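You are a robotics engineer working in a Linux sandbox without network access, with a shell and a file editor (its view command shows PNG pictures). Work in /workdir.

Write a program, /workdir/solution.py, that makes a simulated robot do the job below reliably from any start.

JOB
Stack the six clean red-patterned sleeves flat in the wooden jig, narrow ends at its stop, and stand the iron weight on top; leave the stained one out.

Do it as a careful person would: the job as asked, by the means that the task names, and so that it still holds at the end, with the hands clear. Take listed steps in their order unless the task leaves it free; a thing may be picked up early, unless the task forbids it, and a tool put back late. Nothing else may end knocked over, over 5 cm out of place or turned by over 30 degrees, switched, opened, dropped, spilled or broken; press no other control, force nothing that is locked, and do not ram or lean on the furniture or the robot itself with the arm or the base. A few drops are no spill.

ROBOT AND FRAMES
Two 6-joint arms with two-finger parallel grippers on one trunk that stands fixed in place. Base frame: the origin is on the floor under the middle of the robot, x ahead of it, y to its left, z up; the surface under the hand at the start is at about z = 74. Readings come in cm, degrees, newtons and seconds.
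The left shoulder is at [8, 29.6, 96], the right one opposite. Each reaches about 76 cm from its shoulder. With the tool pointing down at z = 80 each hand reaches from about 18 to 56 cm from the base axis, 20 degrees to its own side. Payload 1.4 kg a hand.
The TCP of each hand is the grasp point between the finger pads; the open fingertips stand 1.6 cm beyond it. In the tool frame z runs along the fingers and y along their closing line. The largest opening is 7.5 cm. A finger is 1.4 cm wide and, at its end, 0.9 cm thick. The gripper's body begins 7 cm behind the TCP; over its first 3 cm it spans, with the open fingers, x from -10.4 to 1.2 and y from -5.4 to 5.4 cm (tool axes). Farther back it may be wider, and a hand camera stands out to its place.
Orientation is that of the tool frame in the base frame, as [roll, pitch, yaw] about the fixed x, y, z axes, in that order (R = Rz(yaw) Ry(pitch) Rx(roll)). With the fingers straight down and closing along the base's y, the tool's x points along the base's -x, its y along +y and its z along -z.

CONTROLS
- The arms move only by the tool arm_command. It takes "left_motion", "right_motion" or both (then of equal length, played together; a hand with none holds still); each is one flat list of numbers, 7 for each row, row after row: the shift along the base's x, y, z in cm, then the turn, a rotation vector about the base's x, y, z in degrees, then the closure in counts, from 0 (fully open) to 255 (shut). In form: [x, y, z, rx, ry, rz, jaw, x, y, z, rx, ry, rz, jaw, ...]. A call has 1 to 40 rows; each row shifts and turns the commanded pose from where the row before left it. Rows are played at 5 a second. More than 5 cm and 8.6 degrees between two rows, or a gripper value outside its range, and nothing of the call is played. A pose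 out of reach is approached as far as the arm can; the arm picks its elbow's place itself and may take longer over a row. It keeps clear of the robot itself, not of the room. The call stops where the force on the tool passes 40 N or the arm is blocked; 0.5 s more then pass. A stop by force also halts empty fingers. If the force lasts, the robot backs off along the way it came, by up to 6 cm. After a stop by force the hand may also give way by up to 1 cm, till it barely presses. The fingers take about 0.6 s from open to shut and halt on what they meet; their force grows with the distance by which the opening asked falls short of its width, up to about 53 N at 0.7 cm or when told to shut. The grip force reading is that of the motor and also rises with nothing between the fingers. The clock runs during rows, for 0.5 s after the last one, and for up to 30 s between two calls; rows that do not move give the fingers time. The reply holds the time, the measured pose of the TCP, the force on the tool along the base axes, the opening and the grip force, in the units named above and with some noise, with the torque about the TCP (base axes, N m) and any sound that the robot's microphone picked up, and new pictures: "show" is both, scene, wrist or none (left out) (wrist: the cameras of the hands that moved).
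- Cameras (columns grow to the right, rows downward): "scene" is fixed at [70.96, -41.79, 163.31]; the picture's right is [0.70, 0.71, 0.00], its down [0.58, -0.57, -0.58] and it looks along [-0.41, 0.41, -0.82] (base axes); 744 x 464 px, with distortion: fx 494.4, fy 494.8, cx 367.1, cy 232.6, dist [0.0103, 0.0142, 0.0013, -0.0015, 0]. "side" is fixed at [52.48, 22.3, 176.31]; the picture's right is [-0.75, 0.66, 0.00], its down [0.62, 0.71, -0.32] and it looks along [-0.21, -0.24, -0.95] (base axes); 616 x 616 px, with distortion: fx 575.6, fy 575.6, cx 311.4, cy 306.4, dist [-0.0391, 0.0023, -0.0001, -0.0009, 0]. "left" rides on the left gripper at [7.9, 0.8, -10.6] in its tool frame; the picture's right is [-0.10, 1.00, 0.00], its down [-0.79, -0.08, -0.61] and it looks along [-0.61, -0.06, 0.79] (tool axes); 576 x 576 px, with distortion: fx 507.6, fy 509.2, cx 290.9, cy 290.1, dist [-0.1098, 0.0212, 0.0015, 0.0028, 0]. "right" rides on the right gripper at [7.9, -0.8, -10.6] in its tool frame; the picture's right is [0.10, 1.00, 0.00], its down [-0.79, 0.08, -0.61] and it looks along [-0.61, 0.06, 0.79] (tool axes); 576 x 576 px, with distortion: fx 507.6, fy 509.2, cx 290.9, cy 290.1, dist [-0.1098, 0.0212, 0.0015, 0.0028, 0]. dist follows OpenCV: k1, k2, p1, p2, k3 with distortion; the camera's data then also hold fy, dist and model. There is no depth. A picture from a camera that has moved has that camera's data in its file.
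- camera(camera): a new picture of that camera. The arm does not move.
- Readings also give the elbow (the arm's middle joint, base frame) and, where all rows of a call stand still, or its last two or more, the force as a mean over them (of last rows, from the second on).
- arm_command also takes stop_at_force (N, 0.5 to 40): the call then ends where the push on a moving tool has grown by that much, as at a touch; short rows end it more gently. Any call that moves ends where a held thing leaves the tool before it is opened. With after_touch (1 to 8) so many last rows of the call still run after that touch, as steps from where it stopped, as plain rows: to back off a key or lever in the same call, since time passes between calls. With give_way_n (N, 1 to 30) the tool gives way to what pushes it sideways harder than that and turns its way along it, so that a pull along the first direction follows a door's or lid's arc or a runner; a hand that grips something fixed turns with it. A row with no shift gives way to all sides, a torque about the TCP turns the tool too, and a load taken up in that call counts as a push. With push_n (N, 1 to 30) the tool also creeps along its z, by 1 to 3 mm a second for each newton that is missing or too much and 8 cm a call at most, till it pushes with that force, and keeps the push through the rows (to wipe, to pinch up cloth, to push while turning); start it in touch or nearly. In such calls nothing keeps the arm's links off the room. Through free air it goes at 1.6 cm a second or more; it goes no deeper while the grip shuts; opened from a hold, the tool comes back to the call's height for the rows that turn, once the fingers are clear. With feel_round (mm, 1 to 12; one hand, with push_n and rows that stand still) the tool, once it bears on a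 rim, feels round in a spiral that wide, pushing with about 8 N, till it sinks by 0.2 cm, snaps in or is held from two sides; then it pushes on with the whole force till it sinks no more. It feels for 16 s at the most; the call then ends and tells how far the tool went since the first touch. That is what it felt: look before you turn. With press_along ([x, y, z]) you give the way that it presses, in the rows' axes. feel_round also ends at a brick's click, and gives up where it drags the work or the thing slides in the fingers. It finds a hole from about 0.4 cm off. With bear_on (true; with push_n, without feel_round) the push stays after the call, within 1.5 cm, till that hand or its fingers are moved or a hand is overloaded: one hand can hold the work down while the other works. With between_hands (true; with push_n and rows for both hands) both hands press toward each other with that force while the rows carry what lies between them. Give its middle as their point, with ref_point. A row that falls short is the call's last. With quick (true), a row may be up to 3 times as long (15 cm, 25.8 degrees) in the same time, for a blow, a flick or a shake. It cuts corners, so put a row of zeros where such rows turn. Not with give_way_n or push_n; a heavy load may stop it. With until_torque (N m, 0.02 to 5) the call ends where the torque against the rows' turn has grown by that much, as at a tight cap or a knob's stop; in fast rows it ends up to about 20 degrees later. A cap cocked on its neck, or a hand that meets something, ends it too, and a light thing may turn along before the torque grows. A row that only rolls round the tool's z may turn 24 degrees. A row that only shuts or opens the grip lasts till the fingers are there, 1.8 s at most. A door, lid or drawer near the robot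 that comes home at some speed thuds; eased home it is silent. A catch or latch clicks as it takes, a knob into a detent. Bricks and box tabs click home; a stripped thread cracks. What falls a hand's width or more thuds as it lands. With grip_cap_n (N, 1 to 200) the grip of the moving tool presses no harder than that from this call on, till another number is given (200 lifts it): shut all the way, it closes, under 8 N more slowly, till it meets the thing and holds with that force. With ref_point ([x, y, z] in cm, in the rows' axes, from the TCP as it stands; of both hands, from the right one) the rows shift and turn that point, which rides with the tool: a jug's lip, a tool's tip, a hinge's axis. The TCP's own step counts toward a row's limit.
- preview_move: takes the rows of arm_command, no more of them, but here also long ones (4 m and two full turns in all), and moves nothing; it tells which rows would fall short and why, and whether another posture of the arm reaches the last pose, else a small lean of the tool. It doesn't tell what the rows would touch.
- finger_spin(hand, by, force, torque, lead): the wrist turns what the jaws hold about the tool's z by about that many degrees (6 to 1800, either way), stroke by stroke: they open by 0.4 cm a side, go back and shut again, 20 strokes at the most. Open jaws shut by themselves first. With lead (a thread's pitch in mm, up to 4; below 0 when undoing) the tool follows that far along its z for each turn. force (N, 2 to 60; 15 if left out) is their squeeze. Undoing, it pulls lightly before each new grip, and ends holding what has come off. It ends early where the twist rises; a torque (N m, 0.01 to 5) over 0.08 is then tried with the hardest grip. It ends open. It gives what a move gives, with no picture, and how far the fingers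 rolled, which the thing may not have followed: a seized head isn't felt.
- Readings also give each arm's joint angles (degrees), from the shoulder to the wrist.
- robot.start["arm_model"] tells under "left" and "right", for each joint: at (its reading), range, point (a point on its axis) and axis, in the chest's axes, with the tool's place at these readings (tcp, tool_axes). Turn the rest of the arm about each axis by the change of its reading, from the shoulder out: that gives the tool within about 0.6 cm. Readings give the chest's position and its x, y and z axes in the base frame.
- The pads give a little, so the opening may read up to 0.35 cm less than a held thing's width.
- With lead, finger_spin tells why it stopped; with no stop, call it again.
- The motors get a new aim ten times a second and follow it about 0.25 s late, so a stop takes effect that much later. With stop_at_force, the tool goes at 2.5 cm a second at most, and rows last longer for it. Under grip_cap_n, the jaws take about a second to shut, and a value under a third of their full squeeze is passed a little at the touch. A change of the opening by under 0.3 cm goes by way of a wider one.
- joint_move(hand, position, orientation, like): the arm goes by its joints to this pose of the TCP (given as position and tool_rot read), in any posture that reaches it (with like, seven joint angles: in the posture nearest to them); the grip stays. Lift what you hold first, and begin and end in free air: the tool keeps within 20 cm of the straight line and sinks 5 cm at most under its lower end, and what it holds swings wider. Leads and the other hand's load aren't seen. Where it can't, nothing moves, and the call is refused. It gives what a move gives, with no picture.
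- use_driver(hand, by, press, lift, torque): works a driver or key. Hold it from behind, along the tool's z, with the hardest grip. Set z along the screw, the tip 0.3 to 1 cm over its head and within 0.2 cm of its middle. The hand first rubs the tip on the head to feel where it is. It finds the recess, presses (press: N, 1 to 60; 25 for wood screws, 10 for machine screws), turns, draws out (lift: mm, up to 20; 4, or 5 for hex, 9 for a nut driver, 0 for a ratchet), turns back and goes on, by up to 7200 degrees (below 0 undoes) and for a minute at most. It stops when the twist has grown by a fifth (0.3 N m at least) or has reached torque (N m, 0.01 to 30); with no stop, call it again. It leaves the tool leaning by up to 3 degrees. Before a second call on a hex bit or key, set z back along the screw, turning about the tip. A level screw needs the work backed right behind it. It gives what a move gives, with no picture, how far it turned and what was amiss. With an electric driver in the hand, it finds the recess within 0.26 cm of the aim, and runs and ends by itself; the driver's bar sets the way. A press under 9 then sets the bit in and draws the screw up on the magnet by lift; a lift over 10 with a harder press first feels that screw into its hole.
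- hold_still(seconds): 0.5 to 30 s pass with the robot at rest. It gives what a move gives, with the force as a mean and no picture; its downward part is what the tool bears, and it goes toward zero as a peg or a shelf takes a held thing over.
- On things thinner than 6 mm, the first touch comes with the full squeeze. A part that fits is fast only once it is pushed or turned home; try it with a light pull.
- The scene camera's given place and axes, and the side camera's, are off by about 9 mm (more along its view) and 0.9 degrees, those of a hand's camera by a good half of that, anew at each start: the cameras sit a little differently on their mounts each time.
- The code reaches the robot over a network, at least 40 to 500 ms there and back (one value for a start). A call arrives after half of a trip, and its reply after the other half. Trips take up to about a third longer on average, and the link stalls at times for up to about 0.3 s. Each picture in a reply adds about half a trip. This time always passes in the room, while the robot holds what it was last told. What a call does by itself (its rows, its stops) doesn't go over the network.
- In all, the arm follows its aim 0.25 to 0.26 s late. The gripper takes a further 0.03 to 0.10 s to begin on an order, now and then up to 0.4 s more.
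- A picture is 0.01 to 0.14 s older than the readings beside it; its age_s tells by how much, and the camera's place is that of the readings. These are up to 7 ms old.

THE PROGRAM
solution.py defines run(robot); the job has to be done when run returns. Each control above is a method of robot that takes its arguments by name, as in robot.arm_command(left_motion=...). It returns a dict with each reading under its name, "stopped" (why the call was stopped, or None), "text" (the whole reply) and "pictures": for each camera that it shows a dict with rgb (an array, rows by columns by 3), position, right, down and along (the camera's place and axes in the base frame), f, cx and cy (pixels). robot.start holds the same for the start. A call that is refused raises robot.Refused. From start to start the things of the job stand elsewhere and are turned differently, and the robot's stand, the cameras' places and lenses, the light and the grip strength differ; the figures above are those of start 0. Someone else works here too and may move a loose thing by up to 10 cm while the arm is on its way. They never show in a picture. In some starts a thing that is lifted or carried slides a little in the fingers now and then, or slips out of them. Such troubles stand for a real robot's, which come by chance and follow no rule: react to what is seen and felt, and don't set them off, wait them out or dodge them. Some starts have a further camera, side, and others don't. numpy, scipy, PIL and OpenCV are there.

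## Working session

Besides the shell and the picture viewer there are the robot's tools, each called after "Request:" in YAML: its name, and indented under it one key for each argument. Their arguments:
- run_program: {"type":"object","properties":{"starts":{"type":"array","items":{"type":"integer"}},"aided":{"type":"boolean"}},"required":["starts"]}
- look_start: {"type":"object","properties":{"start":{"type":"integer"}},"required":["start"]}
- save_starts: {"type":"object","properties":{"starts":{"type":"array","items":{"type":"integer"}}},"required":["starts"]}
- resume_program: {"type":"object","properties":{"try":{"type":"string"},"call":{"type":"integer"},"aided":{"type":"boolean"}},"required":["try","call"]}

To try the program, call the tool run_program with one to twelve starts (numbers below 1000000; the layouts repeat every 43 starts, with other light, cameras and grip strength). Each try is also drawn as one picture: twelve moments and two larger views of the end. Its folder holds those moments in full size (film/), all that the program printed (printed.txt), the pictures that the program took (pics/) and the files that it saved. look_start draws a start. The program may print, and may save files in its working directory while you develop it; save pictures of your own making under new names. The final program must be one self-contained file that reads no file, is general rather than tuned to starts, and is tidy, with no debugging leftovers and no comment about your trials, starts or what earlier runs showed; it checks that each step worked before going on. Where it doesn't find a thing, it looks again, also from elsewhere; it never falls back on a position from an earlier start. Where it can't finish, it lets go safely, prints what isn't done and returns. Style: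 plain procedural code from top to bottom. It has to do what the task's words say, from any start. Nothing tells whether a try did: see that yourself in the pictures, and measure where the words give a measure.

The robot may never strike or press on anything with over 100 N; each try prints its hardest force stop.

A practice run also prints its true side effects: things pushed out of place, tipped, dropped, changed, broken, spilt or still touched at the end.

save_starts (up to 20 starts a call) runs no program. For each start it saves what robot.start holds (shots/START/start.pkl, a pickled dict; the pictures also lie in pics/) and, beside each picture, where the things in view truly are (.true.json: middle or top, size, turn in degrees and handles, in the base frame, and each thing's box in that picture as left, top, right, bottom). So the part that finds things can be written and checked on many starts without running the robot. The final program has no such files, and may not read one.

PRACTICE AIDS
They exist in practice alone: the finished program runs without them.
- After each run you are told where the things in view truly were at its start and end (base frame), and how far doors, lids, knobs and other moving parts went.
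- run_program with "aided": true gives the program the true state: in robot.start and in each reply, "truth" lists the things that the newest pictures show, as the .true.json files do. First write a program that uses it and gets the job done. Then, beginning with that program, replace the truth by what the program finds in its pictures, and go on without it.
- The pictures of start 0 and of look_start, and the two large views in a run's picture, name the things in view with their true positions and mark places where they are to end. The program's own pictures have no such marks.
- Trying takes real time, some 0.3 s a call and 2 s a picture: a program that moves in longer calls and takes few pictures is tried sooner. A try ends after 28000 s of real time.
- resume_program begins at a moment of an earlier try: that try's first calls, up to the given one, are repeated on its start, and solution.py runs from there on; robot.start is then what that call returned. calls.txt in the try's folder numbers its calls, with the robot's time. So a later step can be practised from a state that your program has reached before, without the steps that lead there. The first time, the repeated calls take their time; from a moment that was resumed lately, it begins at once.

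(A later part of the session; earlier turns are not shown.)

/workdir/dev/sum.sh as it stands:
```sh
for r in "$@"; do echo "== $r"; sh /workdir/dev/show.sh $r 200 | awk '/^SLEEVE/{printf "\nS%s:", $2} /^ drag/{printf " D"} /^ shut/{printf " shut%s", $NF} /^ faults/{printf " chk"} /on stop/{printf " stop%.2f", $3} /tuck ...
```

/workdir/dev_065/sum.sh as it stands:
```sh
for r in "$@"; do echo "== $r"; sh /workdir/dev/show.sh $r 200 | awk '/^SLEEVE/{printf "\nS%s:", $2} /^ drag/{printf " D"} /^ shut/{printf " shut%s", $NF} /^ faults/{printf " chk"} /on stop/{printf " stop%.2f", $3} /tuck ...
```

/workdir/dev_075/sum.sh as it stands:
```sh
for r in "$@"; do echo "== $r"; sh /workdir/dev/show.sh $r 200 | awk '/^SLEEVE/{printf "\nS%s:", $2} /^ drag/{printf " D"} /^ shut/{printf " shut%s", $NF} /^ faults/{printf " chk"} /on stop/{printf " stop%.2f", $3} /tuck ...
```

Request:
run_program:
  starts: [106,107,108,109,110,111,112,113,114,115,141,132]
  aided: false

```text
start 106: the program ran to its end; ended at 476 s after 244 calls; force stops 0; side effects: none; picture: runs/087_start106/film.png
truly, at the start (base frame, cm): red-patterned sleeve middle [33.4, 39.2, 75.0]; red-patterned sleeve middle [33.7, 31.9, 75.0]; red-patterned sleeve middle [34.0, 25.1, 75.0]; red-patterned sleeve middle [33.4, 17.9, 75.0]; red-patterned sleeve middle [34.0, 4.0, 75.0]; red-patterned sleeve middle [33.4, -3.2, 75.0]; round iron weight middle [58.4, -16.2, 76.3], turned -80.0 degrees; red locking key middle [31.5, -37.0, 75.0], turned -98.0 degrees; red locking key middle [23.5, -37.0, 75.0], turned -83.0 degrees; steel printing frame middle [26.0, -54.5, 74.9], turned -90.0 degrees; spit picture block middle [42.8, -41.5, 75.2], turned -2.0 degrees; stained red-patterned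 sleeve middle [33.7, 11.1, 75.0]; letter r block middle [42.8, -48.0, 75.2], turned -96.0 degrees; letter a block middle [42.8, -35.0, 75.2], turned -87.0 degrees; letter o block middle [50.5, -40.6, 75.2], turned -85.0 degrees; letter a block middle [50.5, -46.1, 75.2], turned 88.0 degrees
truly, at the end (base frame, cm): red-patterned sleeve middle [33.9, -19.5, 75.5]; red-patterned sleeve middle [33.8, -18.9, 75.5]; red-patterned sleeve middle [33.8, -19.0, 75.4]; red-patterned sleeve middle [33.8, -19.6, 75.3]; red-patterned sleeve middle [33.8, -19.7, 75.3]; red-patterned sleeve middle [33.8, -19.2, 75.2]; round iron weight middle [32.7, -19.5, 77.8], turned -50.0 degrees; red locking key middle [23.5, -37.0, 75.0], turned -83.0 degrees; red locking key middle [31.5, -37.0, 75.0], turned -98.0 degrees; steel printing frame middle [26.0, -54.5, 74.9], turned -90.0 degrees; spit picture block middle [42.8, -41.5, 75.2], turned -2.0 degrees; letter r block middle [42.8, -48.0, 75.2], turned -96.0 degrees; letter a block middle [42.8, -35.0, 75.2], turned -87.0 degrees; letter a block middle [50.5, -46.1, 75.2], turned 88.0 degrees; letter o block middle [50.5, -40.6, 75.2], turned -85.0 degrees; stained red-patterned sleeve middle [33.2, 11.1, 75.0]

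start 107: the program ran to its end; ended at 481 s after 271 calls; force stops 0; side effects: none; picture: runs/087_start107/film.png
truly, at the start (base frame, cm): red-patterned sleeve middle [38.4, 34.2, 75.0]; red-patterned sleeve middle [38.7, 26.9, 75.0]; red-patterned sleeve middle [39.0, 20.1, 75.0]; red-patterned sleeve middle [38.4, 12.9, 75.0]; red-patterned sleeve middle [39.0, -1.0, 75.0]; red-patterned sleeve middle [38.4, -8.1, 75.0]; round iron weight middle [65.6, -20.0, 76.3], turned -77.0 degrees; red locking key middle [28.5, -42.0, 75.0], turned -83.0 degrees; red locking key middle [36.5, -42.0, 75.0], turned -98.0 degrees; stained red-patterned sleeve middle [38.7, 6.2, 75.0]; steel printing frame middle [31.0, -59.5, 74.9], turned -90.0 degrees; spit picture block middle [47.8, -46.5, 75.2], turned -2.0 degrees; letter a block middle [47.8, -40.0, 75.2], turned -87.0 degrees; letter r block middle [47.8, -53.0, 75.2], turned -96.0 degrees; letter o block middle [55.5, -45.5, 75.2], turned -85.0 degrees; letter m block middle [55.5, -40.0, 75.2], turned -94.0 degrees
truly, at the end (base frame, cm): red-patterned sleeve middle [38.8, -24.7, 75.5]; red-patterned sleeve middle [38.5, -24.6, 75.5]; red-patterned sleeve middle [38.5, -24.8, 75.4]; red-patterned sleeve middle [38.5, -24.6, 75.3]; red-patterned sleeve middle [38.5, -24.6, 75.3]; red-patterned sleeve middle [38.6, -24.5, 75.2]; round iron weight middle [38.4, -24.2, 77.8], turned -76.0 degrees; red locking key middle [28.5, -42.0, 75.0], turned -83.0 degrees; red locking key middle [36.5, -42.0, 75.0], turned -98.0 degrees; steel printing frame middle [31.0, -59.5, 74.9], turned -90.0 degrees; spit picture block middle [47.8, -46.5, 75.2], turned -2.0 degrees; letter a block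 middle [47.8, -40.0, 75.2], turned -87.0 degrees; letter r block middle [47.8, -53.0, 75.2], turned -96.0 degrees; stained red-patterned sleeve middle [38.2, 5.6, 75.0]; letter o block middle [55.5, -45.5, 75.2], turned -85.0 degrees; letter m block middle [55.5, -40.0, 75.2], turned -94.0 degrees

start 108: the program ran to its end; ended at 548 s after 312 calls; force stops 0; side effects: none; picture: runs/087_start108/film.png
truly, at the start (base frame, cm): red-patterned sleeve middle [38.4, 49.2, 75.0]; red-patterned sleeve middle [38.7, 41.9, 75.0]; red-patterned sleeve middle [39.0, 35.1, 75.0]; red-patterned sleeve middle [38.4, 27.9, 75.0]; red-patterned sleeve middle [39.0, 14.0, 75.0]; red-patterned sleeve middle [38.4, 6.9, 75.0]; round iron weight middle [58.0, 3.5, 76.3], turned -26.0 degrees; steel printing frame middle [31.0, -44.5, 74.9], turned -90.0 degrees; red locking key middle [28.5, -27.0, 75.0], turned -83.0 degrees; red locking key middle [36.5, -27.0, 75.0], turned -98.0 degrees; letter r block middle [47.8, -38.0, 75.2], turned -96.0 degrees; spit picture block middle [47.8, -31.5, 75.2], turned -2.0 degrees; stained red-patterned sleeve middle [38.7, 21.2, 75.0]; letter a block middle [47.8, -25.0, 75.2], turned -87.0 degrees; letter a block middle [55.5, -36.1, 75.2], turned 88.0 degrees; letter s block middle [55.5, -41.7, 75.2], turned -93.0 degrees
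truly, at the end (base frame, cm): red-patterned sleeve middle [38.8, -9.6, 75.5]; red-patterned sleeve middle [38.4, -9.4, 75.5]; red-patterned sleeve middle [38.6, -9.5, 75.4]; red-patterned sleeve middle [38.5, -9.3, 75.3]; red-patterned sleeve middle [38.5, -9.3, 75.3]; red-patterned sleeve middle [38.6, -9.5, 75.2]; round iron weight middle [38.1, -9.9, 77.8], turned -49.0 degrees; steel printing frame middle [31.0, -44.5, 74.9], turned -90.0 degrees; red locking key middle [28.5, -27.0, 75.0], turned -83.0 degrees; yellow spacing bar middle [33.5, -62.0, 74.6], turned 2.0 degrees; red locking key middle [36.5, -27.0, 75.0], turned -98.0 degrees; letter r block middle [47.8, -38.0, 75.2], turned -96.0 degrees; spit picture block middle [47.8, -31.5, 75.2], turned -2.0 degrees; stained red-patterned sleeve middle [37.9, 20.6, 75.0]; spit picture block middle [55.5, -47.3, 75.2], turned 3.0 degrees; letter s block middle [55.5, -41.7, 75.2], turned -93.0 degrees

start 109: the program ran to its end; ended at 423 s after 247 calls; force stops 0; side effects: none; picture: runs/087_start109/film.png
truly, at the start (base frame, cm): red-patterned sleeve middle [43.4, 34.2, 75.0]; red-patterned sleeve middle [43.7, 26.9, 75.0]; red-patterned sleeve middle [44.0, 20.1, 75.0]; red-patterned sleeve middle [43.4, 12.9, 75.0]; red-patterned sleeve middle [44.0, -1.1, 75.0]; red-patterned sleeve middle [43.4, -8.2, 75.0]; round iron weight middle [62.9, -21.0, 76.3], turned -35.0 degrees; stained red-patterned sleeve middle [43.7, 6.1, 75.0]; red locking key middle [33.5, -42.0, 75.0], turned -83.0 degrees; red locking key middle [41.5, -42.0, 75.0], turned -98.0 degrees; steel printing frame middle [36.0, -59.5, 74.9], turned -90.0 degrees; spit picture block middle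 [52.8, -46.5, 75.2], turned -2.0 degrees; letter a block middle [52.8, -40.0, 75.2], turned -87.0 degrees; letter r block middle [52.8, -53.0, 75.2], turned -96.0 degrees; letter o block middle [60.5, -45.6, 75.2], turned -85.0 degrees; yellow spacing bar middle [38.5, -77.0, 74.6], turned 2.0 degrees
truly, at the end (base frame, cm): red-patterned sleeve middle [43.5, -24.9, 75.5]; red-patterned sleeve middle [43.4, -24.1, 75.5]; red-patterned sleeve middle [43.5, -24.6, 75.4]; red-patterned sleeve middle [43.5, -24.8, 75.3]; red-patterned sleeve middle [43.4, -24.9, 75.3]; red-patterned sleeve middle [43.4, -25.0, 75.2]; round iron weight middle [43.1, -24.2, 77.8], turned -35.0 degrees; red locking key middle [33.5, -42.0, 75.0], turned -83.0 degrees; red locking key middle [41.5, -42.0, 75.0], turned -98.0 degrees; steel printing frame middle [36.0, -59.5, 74.9], turned -90.0 degrees; spit picture block middle [52.8, -46.5, 75.2], turned -2.0 degrees; letter a block middle [52.8, -40.0, 75.2], turned -87.0 degrees; letter r block middle [52.8, -53.0, 75.2], turned -96.0 degrees; stained red-patterned sleeve middle [42.8, 5.6, 75.0]; letter o block middle [60.5, -45.6, 75.2], turned -85.0 degrees; letter m block middle [60.5, -40.0, 75.2], turned -94.0 degrees

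start 110: the program ran to its end; ended at 408 s after 239 calls; force stops 0; side effects: none; picture: runs/087_start110/film.png
truly, at the start (base frame, cm): red-patterned sleeve middle [38.4, 34.2, 75.0]; red-patterned sleeve middle [38.7, 26.9, 75.0]; red-patterned sleeve middle [39.0, 20.1, 75.0]; red-patterned sleeve middle [38.4, 12.9, 75.0]; red-patterned sleeve middle [39.0, -1.0, 75.0]; red-patterned sleeve middle [38.4, -8.1, 75.0]; round iron weight middle [64.7, -20.2, 76.3], turned 83.0 degrees; red locking key middle [28.5, -42.0, 75.0], turned -83.0 degrees; red locking key middle [36.5, -42.0, 75.0], turned -98.0 degrees; stained red-patterned sleeve middle [38.7, 6.2, 75.0]; steel printing frame middle [31.0, -59.5, 74.9], turned -90.0 degrees; spit picture block middle [47.8, -46.5, 75.2], turned -2.0 degrees; letter a block middle [47.8, -40.0, 75.2], turned -87.0 degrees; letter r block middle [47.8, -53.0, 75.2], turned -96.0 degrees; letter o block middle [55.5, -45.5, 75.2], turned -85.0 degrees; letter a block middle [55.5, -51.1, 75.2], turned 88.0 degrees
truly, at the end (base frame, cm): red-patterned sleeve middle [38.4, -25.0, 75.5]; red-patterned sleeve middle [38.5, -24.6, 75.5]; red-patterned sleeve middle [38.5, -24.6, 75.4]; red-patterned sleeve middle [38.5, -24.7, 75.3]; red-patterned sleeve middle [38.5, -24.6, 75.3]; red-patterned sleeve middle [38.4, -24.3, 75.2]; round iron weight middle [38.3, -24.1, 77.8], turned 87.0 degrees; red locking key middle [28.5, -42.0, 75.0], turned -83.0 degrees; red locking key middle [36.5, -42.0, 75.0], turned -98.0 degrees; steel printing frame middle [31.0, -59.5, 74.9], turned -90.0 degrees; spit picture block middle [47.8, -46.5, 75.2], turned -2.0 degrees; letter a block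 middle [47.8, -40.0, 75.2], turned -87.0 degrees; letter r block middle [47.8, -53.0, 75.2], turned -96.0 degrees; stained red-patterned sleeve middle [38.2, 5.3, 75.0]; letter o block middle [55.5, -45.5, 75.2], turned -85.0 degrees; letter m block middle [55.5, -40.0, 75.2], turned -94.0 degrees

start 111: the program ran to its end; ended at 514 s after 276 calls; force stops 0; side effects: none; picture: runs/087_start111/film.png
truly, at the start (base frame, cm): red-patterned sleeve middle [43.4, 44.2, 75.0]; red-patterned sleeve middle [43.7, 36.9, 75.0]; red-patterned sleeve middle [44.0, 30.1, 75.0]; red-patterned sleeve middle [43.4, 22.9, 75.0]; red-patterned sleeve middle [44.0, 9.0, 75.0]; red-patterned sleeve middle [43.4, 1.9, 75.0]; round iron weight middle [63.6, -21.0, 76.3], turned 118.0 degrees; stained red-patterned sleeve middle [43.7, 16.2, 75.0]; steel printing frame middle [36.0, -49.5, 74.9], turned -90.0 degrees; red locking key middle [33.5, -32.0, 75.0], turned -83.0 degrees; red locking key middle [41.5, -32.0, 75.0], turned -98.0 degrees; letter r block middle [52.8, -43.0, 75.2], turned -96.0 degrees; spit picture block middle [52.8, -36.5, 75.2], turned -2.0 degrees; letter a block middle [52.8, -30.0, 75.2], turned -87.0 degrees; yellow spacing bar middle [38.5, -67.0, 74.6], turned 2.0 degrees; letter a block middle [60.5, -41.1, 75.2], turned 88.0 degrees
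truly, at the end (base frame, cm): red-patterned sleeve middle [43.5, -14.7, 75.7]; red-patterned sleeve middle [43.4, -14.7, 75.5]; red-patterned sleeve middle [43.7, -14.7, 75.4]; red-patterned sleeve middle [43.4, -14.5, 75.3]; red-patterned sleeve middle [43.4, -14.6, 75.3]; red-patterned sleeve middle [43.5, -14.5, 75.2]; round iron weight middle [42.8, -14.2, 77.8], turned 134.0 degrees; steel printing frame middle [36.0, -49.5, 74.9], turned -90.0 degrees; red locking key middle [33.5, -32.0, 75.0], turned -83.0 degrees; red locking key middle [41.5, -32.0, 75.0], turned -98.0 degrees; yellow spacing bar middle [38.5, -67.0, 74.6], turned 2.0 degrees; letter r block middle [52.8, -43.0, 75.2], turned -96.0 degrees; spit picture block middle [52.8, -36.5, 75.2], turned -2.0 degrees; stained red-patterned sleeve middle [43.3, 15.5, 75.0]; letter a block middle [52.8, -30.0, 75.2], turned -87.0 degrees; letter s block middle [60.5, -46.7, 75.2], turned -93.0 degrees

start 112: the program ran to its end; ended at 447 s after 257 calls; force stops 0; side effects: none; picture: runs/087_start112/film.png
truly, at the start (base frame, cm): red-patterned sleeve middle [43.4, 39.2, 75.0]; red-patterned sleeve middle [43.7, 31.9, 75.0]; red-patterned sleeve middle [44.0, 25.1, 75.0]; red-patterned sleeve middle [43.4, 17.9, 75.0]; red-patterned sleeve middle [44.0, 3.9, 75.0]; red-patterned sleeve middle [43.4, -3.2, 75.0]; round iron weight middle [61.7, -17.9, 76.3], turned -45.0 degrees; red locking key middle [33.5, -37.0, 75.0], turned -83.0 degrees; steel printing frame middle [36.0, -54.5, 74.9], turned -90.0 degrees; red locking key middle [41.5, -37.0, 75.0], turned -98.0 degrees; stained red-patterned sleeve middle [43.7, 11.1, 75.0]; spit picture block middle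 [52.8, -41.5, 75.2], turned -2.0 degrees; letter r block middle [52.8, -48.0, 75.2], turned -96.0 degrees; letter a block middle [52.8, -35.0, 75.2], turned -87.0 degrees; yellow spacing bar middle [38.5, -72.0, 74.6], turned 2.0 degrees; letter a block middle [60.5, -46.1, 75.2], turned 88.0 degrees
truly, at the end (base frame, cm): red-patterned sleeve middle [43.5, -19.9, 75.5]; red-patterned sleeve middle [43.5, -19.4, 75.5]; red-patterned sleeve middle [43.5, -19.9, 75.4]; red-patterned sleeve middle [43.4, -19.8, 75.4]; red-patterned sleeve middle [43.4, -19.9, 75.3]; red-patterned sleeve middle [43.4, -19.8, 75.2]; round iron weight middle [42.7, -19.6, 77.8], turned -42.0 degrees; red locking key middle [33.5, -37.0, 75.0], turned -83.0 degrees; steel printing frame middle [36.0, -54.5, 74.9], turned -90.0 degrees; red locking key middle [41.5, -37.0, 75.0], turned -98.0 degrees; letter r block middle [52.8, -48.0, 75.2], turned -96.0 degrees; spit picture block middle [52.8, -41.5, 75.2], turned -2.0 degrees; letter a block middle [52.8, -35.0, 75.2], turned -87.0 degrees; stained red-patterned sleeve middle [43.5, 10.8, 75.0]; yellow spacing bar middle [38.5, -72.0, 74.6], turned 2.0 degrees; letter a block middle [60.5, -46.1, 75.2], turned 88.0 degrees

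start 113: the program ran to its end; ended at 483 s after 266 calls; force stops 0; side effects: none; picture: runs/087_start113/film.png
truly, at the start (base frame, cm): red-patterned sleeve middle [43.4, 39.2, 75.0]; red-patterned sleeve middle [43.7, 31.9, 75.0]; red-patterned sleeve middle [44.0, 25.1, 75.0]; red-patterned sleeve middle [43.4, 17.9, 75.0]; red-patterned sleeve middle [44.0, 4.0, 75.0]; red-patterned sleeve middle [43.4, -3.1, 75.0]; round iron weight middle [68.5, -22.9, 76.3], turned 19.0 degrees; red locking key middle [33.5, -37.0, 75.0], turned -83.0 degrees; steel printing frame middle [36.0, -54.5, 74.9], turned -90.0 degrees; red locking key middle [41.5, -37.0, 75.0], turned -98.0 degrees; stained red-patterned sleeve middle [43.7, 11.2, 75.0]; spit picture block middle [52.8, -41.5, 75.2], turned -2.0 degrees; letter r block middle [52.8, -48.0, 75.2], turned -96.0 degrees; letter a block middle [52.8, -35.0, 75.2], turned -87.0 degrees; yellow spacing bar middle [38.5, -72.0, 74.6], turned 2.0 degrees; letter a block middle [60.5, -46.1, 75.2], turned 88.0 degrees
truly, at the end (base frame, cm): red-patterned sleeve middle [43.7, -19.6, 75.5]; red-patterned sleeve middle [43.4, -19.4, 75.5]; red-patterned sleeve middle [43.4, -19.7, 75.4]; red-patterned sleeve middle [43.4, -19.8, 75.3]; red-patterned sleeve middle [43.5, -19.8, 75.3]; red-patterned sleeve middle [43.5, -19.8, 75.2]; round iron weight middle [43.5, -19.2, 77.8], turned 41.0 degrees; red locking key middle [33.5, -37.0, 75.0], turned -83.0 degrees; steel printing frame middle [36.0, -54.5, 74.9], turned -90.0 degrees; red locking key middle [41.5, -37.0, 75.0], turned -98.0 degrees; spit picture block middle [52.8, -41.5, 75.2], turned -2.0 degrees; letter r block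 middle [52.8, -48.0, 75.2], turned -96.0 degrees; letter a block middle [52.8, -35.0, 75.2], turned -87.0 degrees; stained red-patterned sleeve middle [43.4, 10.5, 75.0]; yellow spacing bar middle [38.5, -72.0, 74.6], turned 2.0 degrees; letter a block middle [60.5, -46.1, 75.2], turned 88.0 degrees

start 114: the program ran to its end; ended at 413 s after 239 calls; force stops 0; side effects: none; picture: runs/087_start114/film.png
truly, at the start (base frame, cm): red-patterned sleeve middle [38.4, 34.2, 75.0]; red-patterned sleeve middle [38.7, 26.9, 75.0]; red-patterned sleeve middle [39.0, 20.1, 75.0]; red-patterned sleeve middle [38.4, 12.9, 75.0]; red-patterned sleeve middle [39.0, -1.0, 75.0]; red-patterned sleeve middle [38.4, -8.1, 75.0]; round iron weight middle [59.7, -32.3, 76.3], turned 60.0 degrees; stained red-patterned sleeve middle [38.7, 6.2, 75.0]; red locking key middle [28.5, -42.0, 75.0], turned -83.0 degrees; red locking key middle [36.5, -42.0, 75.0], turned -98.0 degrees; steel printing frame middle [31.0, -59.5, 74.9], turned -90.0 degrees; spit picture block middle [47.8, -46.5, 75.2], turned -2.0 degrees; letter r block middle [47.8, -53.0, 75.2], turned -96.0 degrees; letter a block middle [47.8, -40.0, 75.2], turned -87.0 degrees; letter o block middle [55.5, -45.5, 75.2], turned -85.0 degrees; letter a block middle [55.5, -51.1, 75.2], turned 88.0 degrees
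truly, at the end (base frame, cm): red-patterned sleeve middle [38.5, -24.5, 75.5]; red-patterned sleeve middle [38.5, -24.4, 75.5]; red-patterned sleeve middle [38.5, -24.7, 75.4]; red-patterned sleeve middle [38.5, -24.7, 75.3]; red-patterned sleeve middle [38.5, -24.9, 75.3]; red-patterned sleeve middle [38.5, -24.6, 75.2]; round iron weight middle [37.8, -24.4, 77.8], turned 71.0 degrees; red locking key middle [28.5, -42.0, 75.0], turned -83.0 degrees; red locking key middle [36.5, -42.0, 75.0], turned -98.0 degrees; steel printing frame middle [31.0, -59.5, 74.9], turned -90.0 degrees; spit picture block middle [47.8, -46.5, 75.2], turned -2.0 degrees; letter a block middle [47.8, -40.0, 75.2], turned -87.0 degrees; letter r block middle [47.8, -53.0, 75.2], turned -96.0 degrees; stained red-patterned sleeve middle [38.5, 5.5, 75.0]; letter o block middle [55.5, -45.5, 75.2], turned -85.0 degrees; letter a block middle [55.5, -51.1, 75.2], turned 88.0 degrees

start 115: the program ran to its end; ended at 429 s after 238 calls; force stops 0; side effects: none; picture: runs/087_start115/film.png
truly, at the start (base frame, cm): red-patterned sleeve middle [33.4, 34.2, 75.0]; red-patterned sleeve middle [33.7, 26.9, 75.0]; red-patterned sleeve middle [34.0, 20.1, 75.0]; red-patterned sleeve middle [33.4, 12.9, 75.0]; red-patterned sleeve middle [34.0, -1.0, 75.0]; red-patterned sleeve middle [33.4, -8.2, 75.0]; round iron weight middle [54.8, -29.7, 76.3], turned 49.0 degrees; red locking key middle [23.5, -42.0, 75.0], turned -83.0 degrees; red locking key middle [31.5, -42.0, 75.0], turned -98.0 degrees; stained red-patterned sleeve middle [33.7, 6.1, 75.0]; steel printing frame middle [26.0, -59.5, 74.9], turned -90.0 degrees; spit picture block middle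 [42.8, -46.5, 75.2], turned -2.0 degrees; letter r block middle [42.8, -53.0, 75.2], turned -96.0 degrees; letter a block middle [42.8, -40.0, 75.2], turned -87.0 degrees; letter o block middle [50.5, -45.6, 75.2], turned -85.0 degrees; letter a block middle [50.5, -51.1, 75.2], turned 88.0 degrees
truly, at the end (base frame, cm): red-patterned sleeve middle [34.1, -24.6, 75.5]; red-patterned sleeve middle [33.5, -24.5, 75.5]; red-patterned sleeve middle [33.5, -24.6, 75.4]; red-patterned sleeve middle [33.5, -24.6, 75.3]; red-patterned sleeve middle [33.5, -24.9, 75.3]; red-patterned sleeve middle [33.6, -24.3, 75.2]; round iron weight middle [32.7, -24.4, 77.8], turned 60.0 degrees; red locking key middle [23.5, -42.0, 75.0], turned -83.0 degrees; red locking key middle [31.5, -42.0, 75.0], turned -98.0 degrees; steel printing frame middle [26.0, -59.5, 74.9], turned -90.0 degrees; spit picture block middle [42.8, -46.5, 75.2], turned -2.0 degrees; letter a block middle [42.8, -40.0, 75.2], turned -87.0 degrees; letter r block middle [42.8, -53.0, 75.2], turned -96.0 degrees; letter o block middle [50.5, -45.6, 75.2], turned -85.0 degrees; letter a block middle [50.5, -51.1, 75.2], turned 88.0 degrees; letter m block middle [50.5, -40.0, 75.2], turned -94.0 degrees

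start 141: the program ran to its end; ended at 442 s after 241 calls; force stops 0; side effects: none; picture: runs/087_start141/film.png
truly, at the start (base frame, cm): red-patterned sleeve middle [33.4, 34.2, 75.0]; red-patterned sleeve middle [33.7, 26.9, 75.0]; red-patterned sleeve middle [34.0, 20.1, 75.0]; red-patterned sleeve middle [33.4, 12.9, 75.0]; red-patterned sleeve middle [34.0, -1.0, 75.0]; red-patterned sleeve middle [33.4, -8.2, 75.0]; round iron weight middle [59.0, -15.3, 76.3], turned -180.0 degrees; red locking key middle [23.5, -42.0, 75.0], turned -83.0 degrees; red locking key middle [31.5, -42.0, 75.0], turned -98.0 degrees; steel printing frame middle [26.0, -59.5, 74.9], turned -90.0 degrees; stained red-patterned sleeve middle [33.7, 6.1, 75.0]; spit picture block middle [42.8, -46.5, 75.2], turned -2.0 degrees; letter a block middle [42.8, -40.0, 75.2], turned -87.0 degrees; letter r block middle [42.8, -53.0, 75.2], turned -96.0 degrees; letter o block middle [50.5, -45.6, 75.2], turned -85.0 degrees; letter m block middle [50.5, -40.0, 75.2], turned -94.0 degrees
truly, at the end (base frame, cm): red-patterned sleeve middle [33.5, -24.9, 75.5]; red-patterned sleeve middle [33.5, -24.6, 75.5]; red-patterned sleeve middle [33.6, -24.7, 75.4]; red-patterned sleeve middle [33.6, -24.9, 75.3]; red-patterned sleeve middle [33.7, -24.6, 75.3]; red-patterned sleeve middle [33.5, -24.9, 75.2]; round iron weight middle [32.3, -24.4, 77.8], turned -159.0 degrees; red locking key middle [23.5, -42.0, 75.0], turned -83.0 degrees; red locking key middle [31.5, -42.0, 75.0], turned -98.0 degrees; steel printing frame middle [26.0, -59.5, 74.9], turned -90.0 degrees; spit picture block middle [42.8, -46.5, 75.2], turned -2.0 degrees; letter a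 block middle [42.8, -40.0, 75.2], turned -87.0 degrees; letter r block middle [42.8, -53.0, 75.2], turned -96.0 degrees; letter o block middle [50.5, -45.6, 75.2], turned -85.0 degrees; letter a block middle [50.5, -51.1, 75.2], turned 88.0 degrees; letter m block middle [50.5, -40.0, 75.2], turned -94.0 degrees

start 132: the program ran to its end; ended at 448 s after 250 calls; force stops 0; side effects: none; picture: runs/087_start132/film.png
truly, at the start (base frame, cm): red-patterned sleeve middle [33.4, 44.2, 75.0]; red-patterned sleeve middle [33.7, 36.9, 75.0]; red-patterned sleeve middle [34.0, 30.1, 75.0]; red-patterned sleeve middle [33.4, 22.9, 75.0]; red-patterned sleeve middle [34.0, 8.9, 75.0]; red-patterned sleeve middle [33.4, 1.8, 75.0]; round iron weight middle [51.8, 5.4, 76.3], turned -63.0 degrees; red locking key middle [31.5, -32.0, 75.0], turned -98.0 degrees; red locking key middle [23.5, -32.0, 75.0], turned -83.0 degrees; spit picture block middle [42.8, -36.5, 75.2], turned -2.0 degrees; letter r block middle [42.8, -43.0, 75.2], turned -96.0 degrees; steel printing frame middle [26.0, -49.5, 74.9], turned -90.0 degrees; letter a block middle [42.8, -30.0, 75.2], turned -87.0 degrees; letter o block middle [50.5, -35.6, 75.2], turned -85.0 degrees; letter a block middle [50.5, -41.1, 75.2], turned 88.0 degrees; letter m block middle [50.5, -30.0, 75.2], turned -94.0 degrees
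truly, at the end (base frame, cm): red-patterned sleeve middle [33.6, -15.0, 75.5]; red-patterned sleeve middle [33.5, -14.6, 75.5]; red-patterned sleeve middle [33.5, -14.5, 75.4]; red-patterned sleeve middle [33.5, -14.6, 75.3]; red-patterned sleeve middle [33.5, -14.8, 75.3]; red-patterned sleeve middle [33.5, -14.6, 75.2]; round iron weight middle [32.4, -14.8, 77.8], turned -93.0 degrees; steel printing frame middle [26.0, -49.5, 74.9], turned -90.0 degrees; red locking key middle [23.5, -32.0, 75.0], turned -83.0 degrees; red locking key middle [31.5, -32.0, 75.0], turned -98.0 degrees; letter r block middle [42.8, -43.0, 75.2], turned -96.0 degrees; spit picture block middle [42.8, -36.5, 75.2], turned -2.0 degrees; yellow spacing bar middle [28.5, -67.0, 74.6], turned 2.0 degrees; letter a block middle [42.8, -30.0, 75.2], turned -87.0 degrees; letter s block middle [50.5, -46.7, 75.2], turned -93.0 degrees; letter a block middle [50.5, -41.1, 75.2], turned 88.0 degrees
```

```bash
cd /workdir; sh dev/sum.sh $(ls runs | grep ^087) | tr '\n' ' ' | sed 's/== /\n/g; s/shut0\.[0-9]*/s/g; s/ stop0.00//g'; echo; python3 dev/creases.py '087_*'; grep -h "faults" runs/087_*/log.txt | awk -F'[][]' '{n=split($2,c," "); m=0; for(i=1;i<=n;i++) if(c[i]>m) m=c[i]; split($4,e," "); if (m>0.15 || e[5]>0.5) print}'
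```

```text
087_start106  S0: s chk S1: s chk S2: D D S3: s chk S4: s chk S5: D D D s chk S6: D D D s chk D D W: knob knob W: 
087_start107  S0: s chk S1: s chk S2: D D D S3: s chk S4: s chk D chk S5: D D D s chk S6: D D D s chk D D W: knob knob STOPPED STOPPED RESYNC STOPPED W: knob knob W: 
087_start108  S0: s chk S1: s chk chk S2: D D S3: D D s chk chk S4: D D s chk S5: D D D s chk S6: D D D D s chk D chk D D W: knob knob W: 
087_start109  S0: s chk S1: s chk S2: D D D S3: s chk S4: s chk S5: D D D s chk S6: D D D s chk D D W: knob knob W: 
087_start110  S0: s chk S1: s chk S2: D D S3: s chk S4: s chk S5: D D D s chk S6: D D D s chk D D W: knob knob W: 
087_start111  S0: s chk S1: s chk S2: D D S3: D s chk S4: D D s chk S5: D D D s chk S6: D D D D s chk D D W: knob knob W: 
087_start112  S0: s chk S1: s chk S2: D D S3: s chk S4: D D s RESYNC chk S5: D D D s chk S6: D D D s chk D D W: knob knob W: 
087_start113  S0: s chk S1: s chk S2: D D S3: s chk S4: D D D s chk S5: D D D s chk S6: D D D s chk D D W: knob knob W: 
087_start114  S0: s chk S1: s chk S2: D D S3: s chk S4: s chk S5: D D D s chk S6: D D D s chk D D W: knob knob W: 
087_start115  S0: s chk S1: s chk S2: D D S3: s chk S4: s chk S5: D D D s chk S6: D D D s chk D D W: knob knob W: 
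087_start132  S0: s chk S1: s chk S2: D D S3: s chk S4: D D s chk S5: D D s chk S6: D D D s chk D D W: knob knob W: 
087_start141  S0: s chk S1: s chk S2: D D S3: s chk S4: s chk S5: D D D s chk S6: D D D s chk D D W: knob knob W: 
72
   faults [0.   0.   0.01 0.01] [0.45 0.45 0.55 0.55 0.55 0.45 0.65 0.65 0.65]
   faults [0.   0.   0.02 0.01] [0.65 0.65 0.65 0.75 0.65 0.65 0.75 0.65 0.75]
   faults [0.05 1.   0.01 0.  ] [3.75 3.15 2.65 2.05 1.65 1.35 1.15 0.95 0.85]
   faults [0.   1.   0.01 0.  ] [3.25 2.55 1.95 1.45 1.05 0.85 0.45 0.45 0.35]
   faults [0.   0.01 0.01 0.  ] [0.35 0.45 0.55 0.55 0.65 0.65 0.75 0.75 0.85]
```

View /workdir/dev/cr0.png

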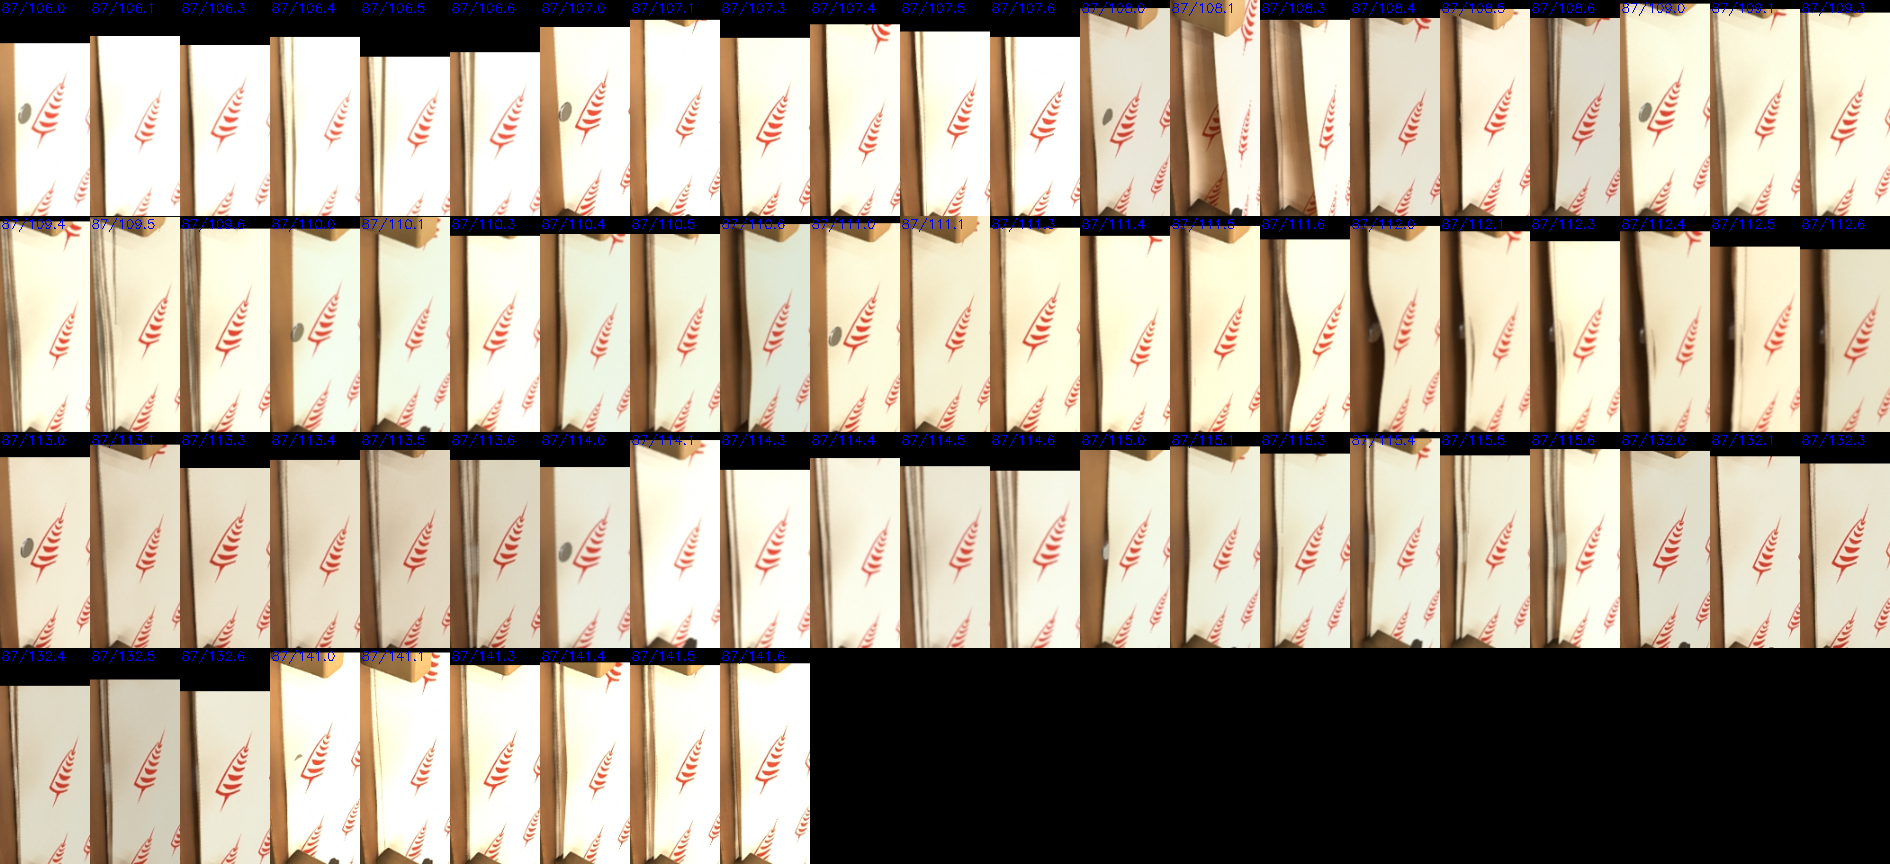

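```bash
cd /workdir && wc -l dev/p*.py solution.py && cat dev/build.sh
```

```text
   324 dev/p1.py
   201 dev/p2.py
   161 dev/p2_033.py
   358 dev/p3.py
   250 dev/p3_033.py
   170 dev/p4.py
   107 dev/p4_033.py
    35 dev/p4_lay.py
    25 dev/p4_lean.py
    19 dev/p4_probe.py
    47 dev/p4_snag.py
  1103 solution.py
  2800 total
cd /workdir/dev; cat p1.py dbg.py p2.py p3.py ${1:-p4.py} > ../solution.py; python3 -c "import ast;ast.parse(open('/workdir/solution.py').read())"
```

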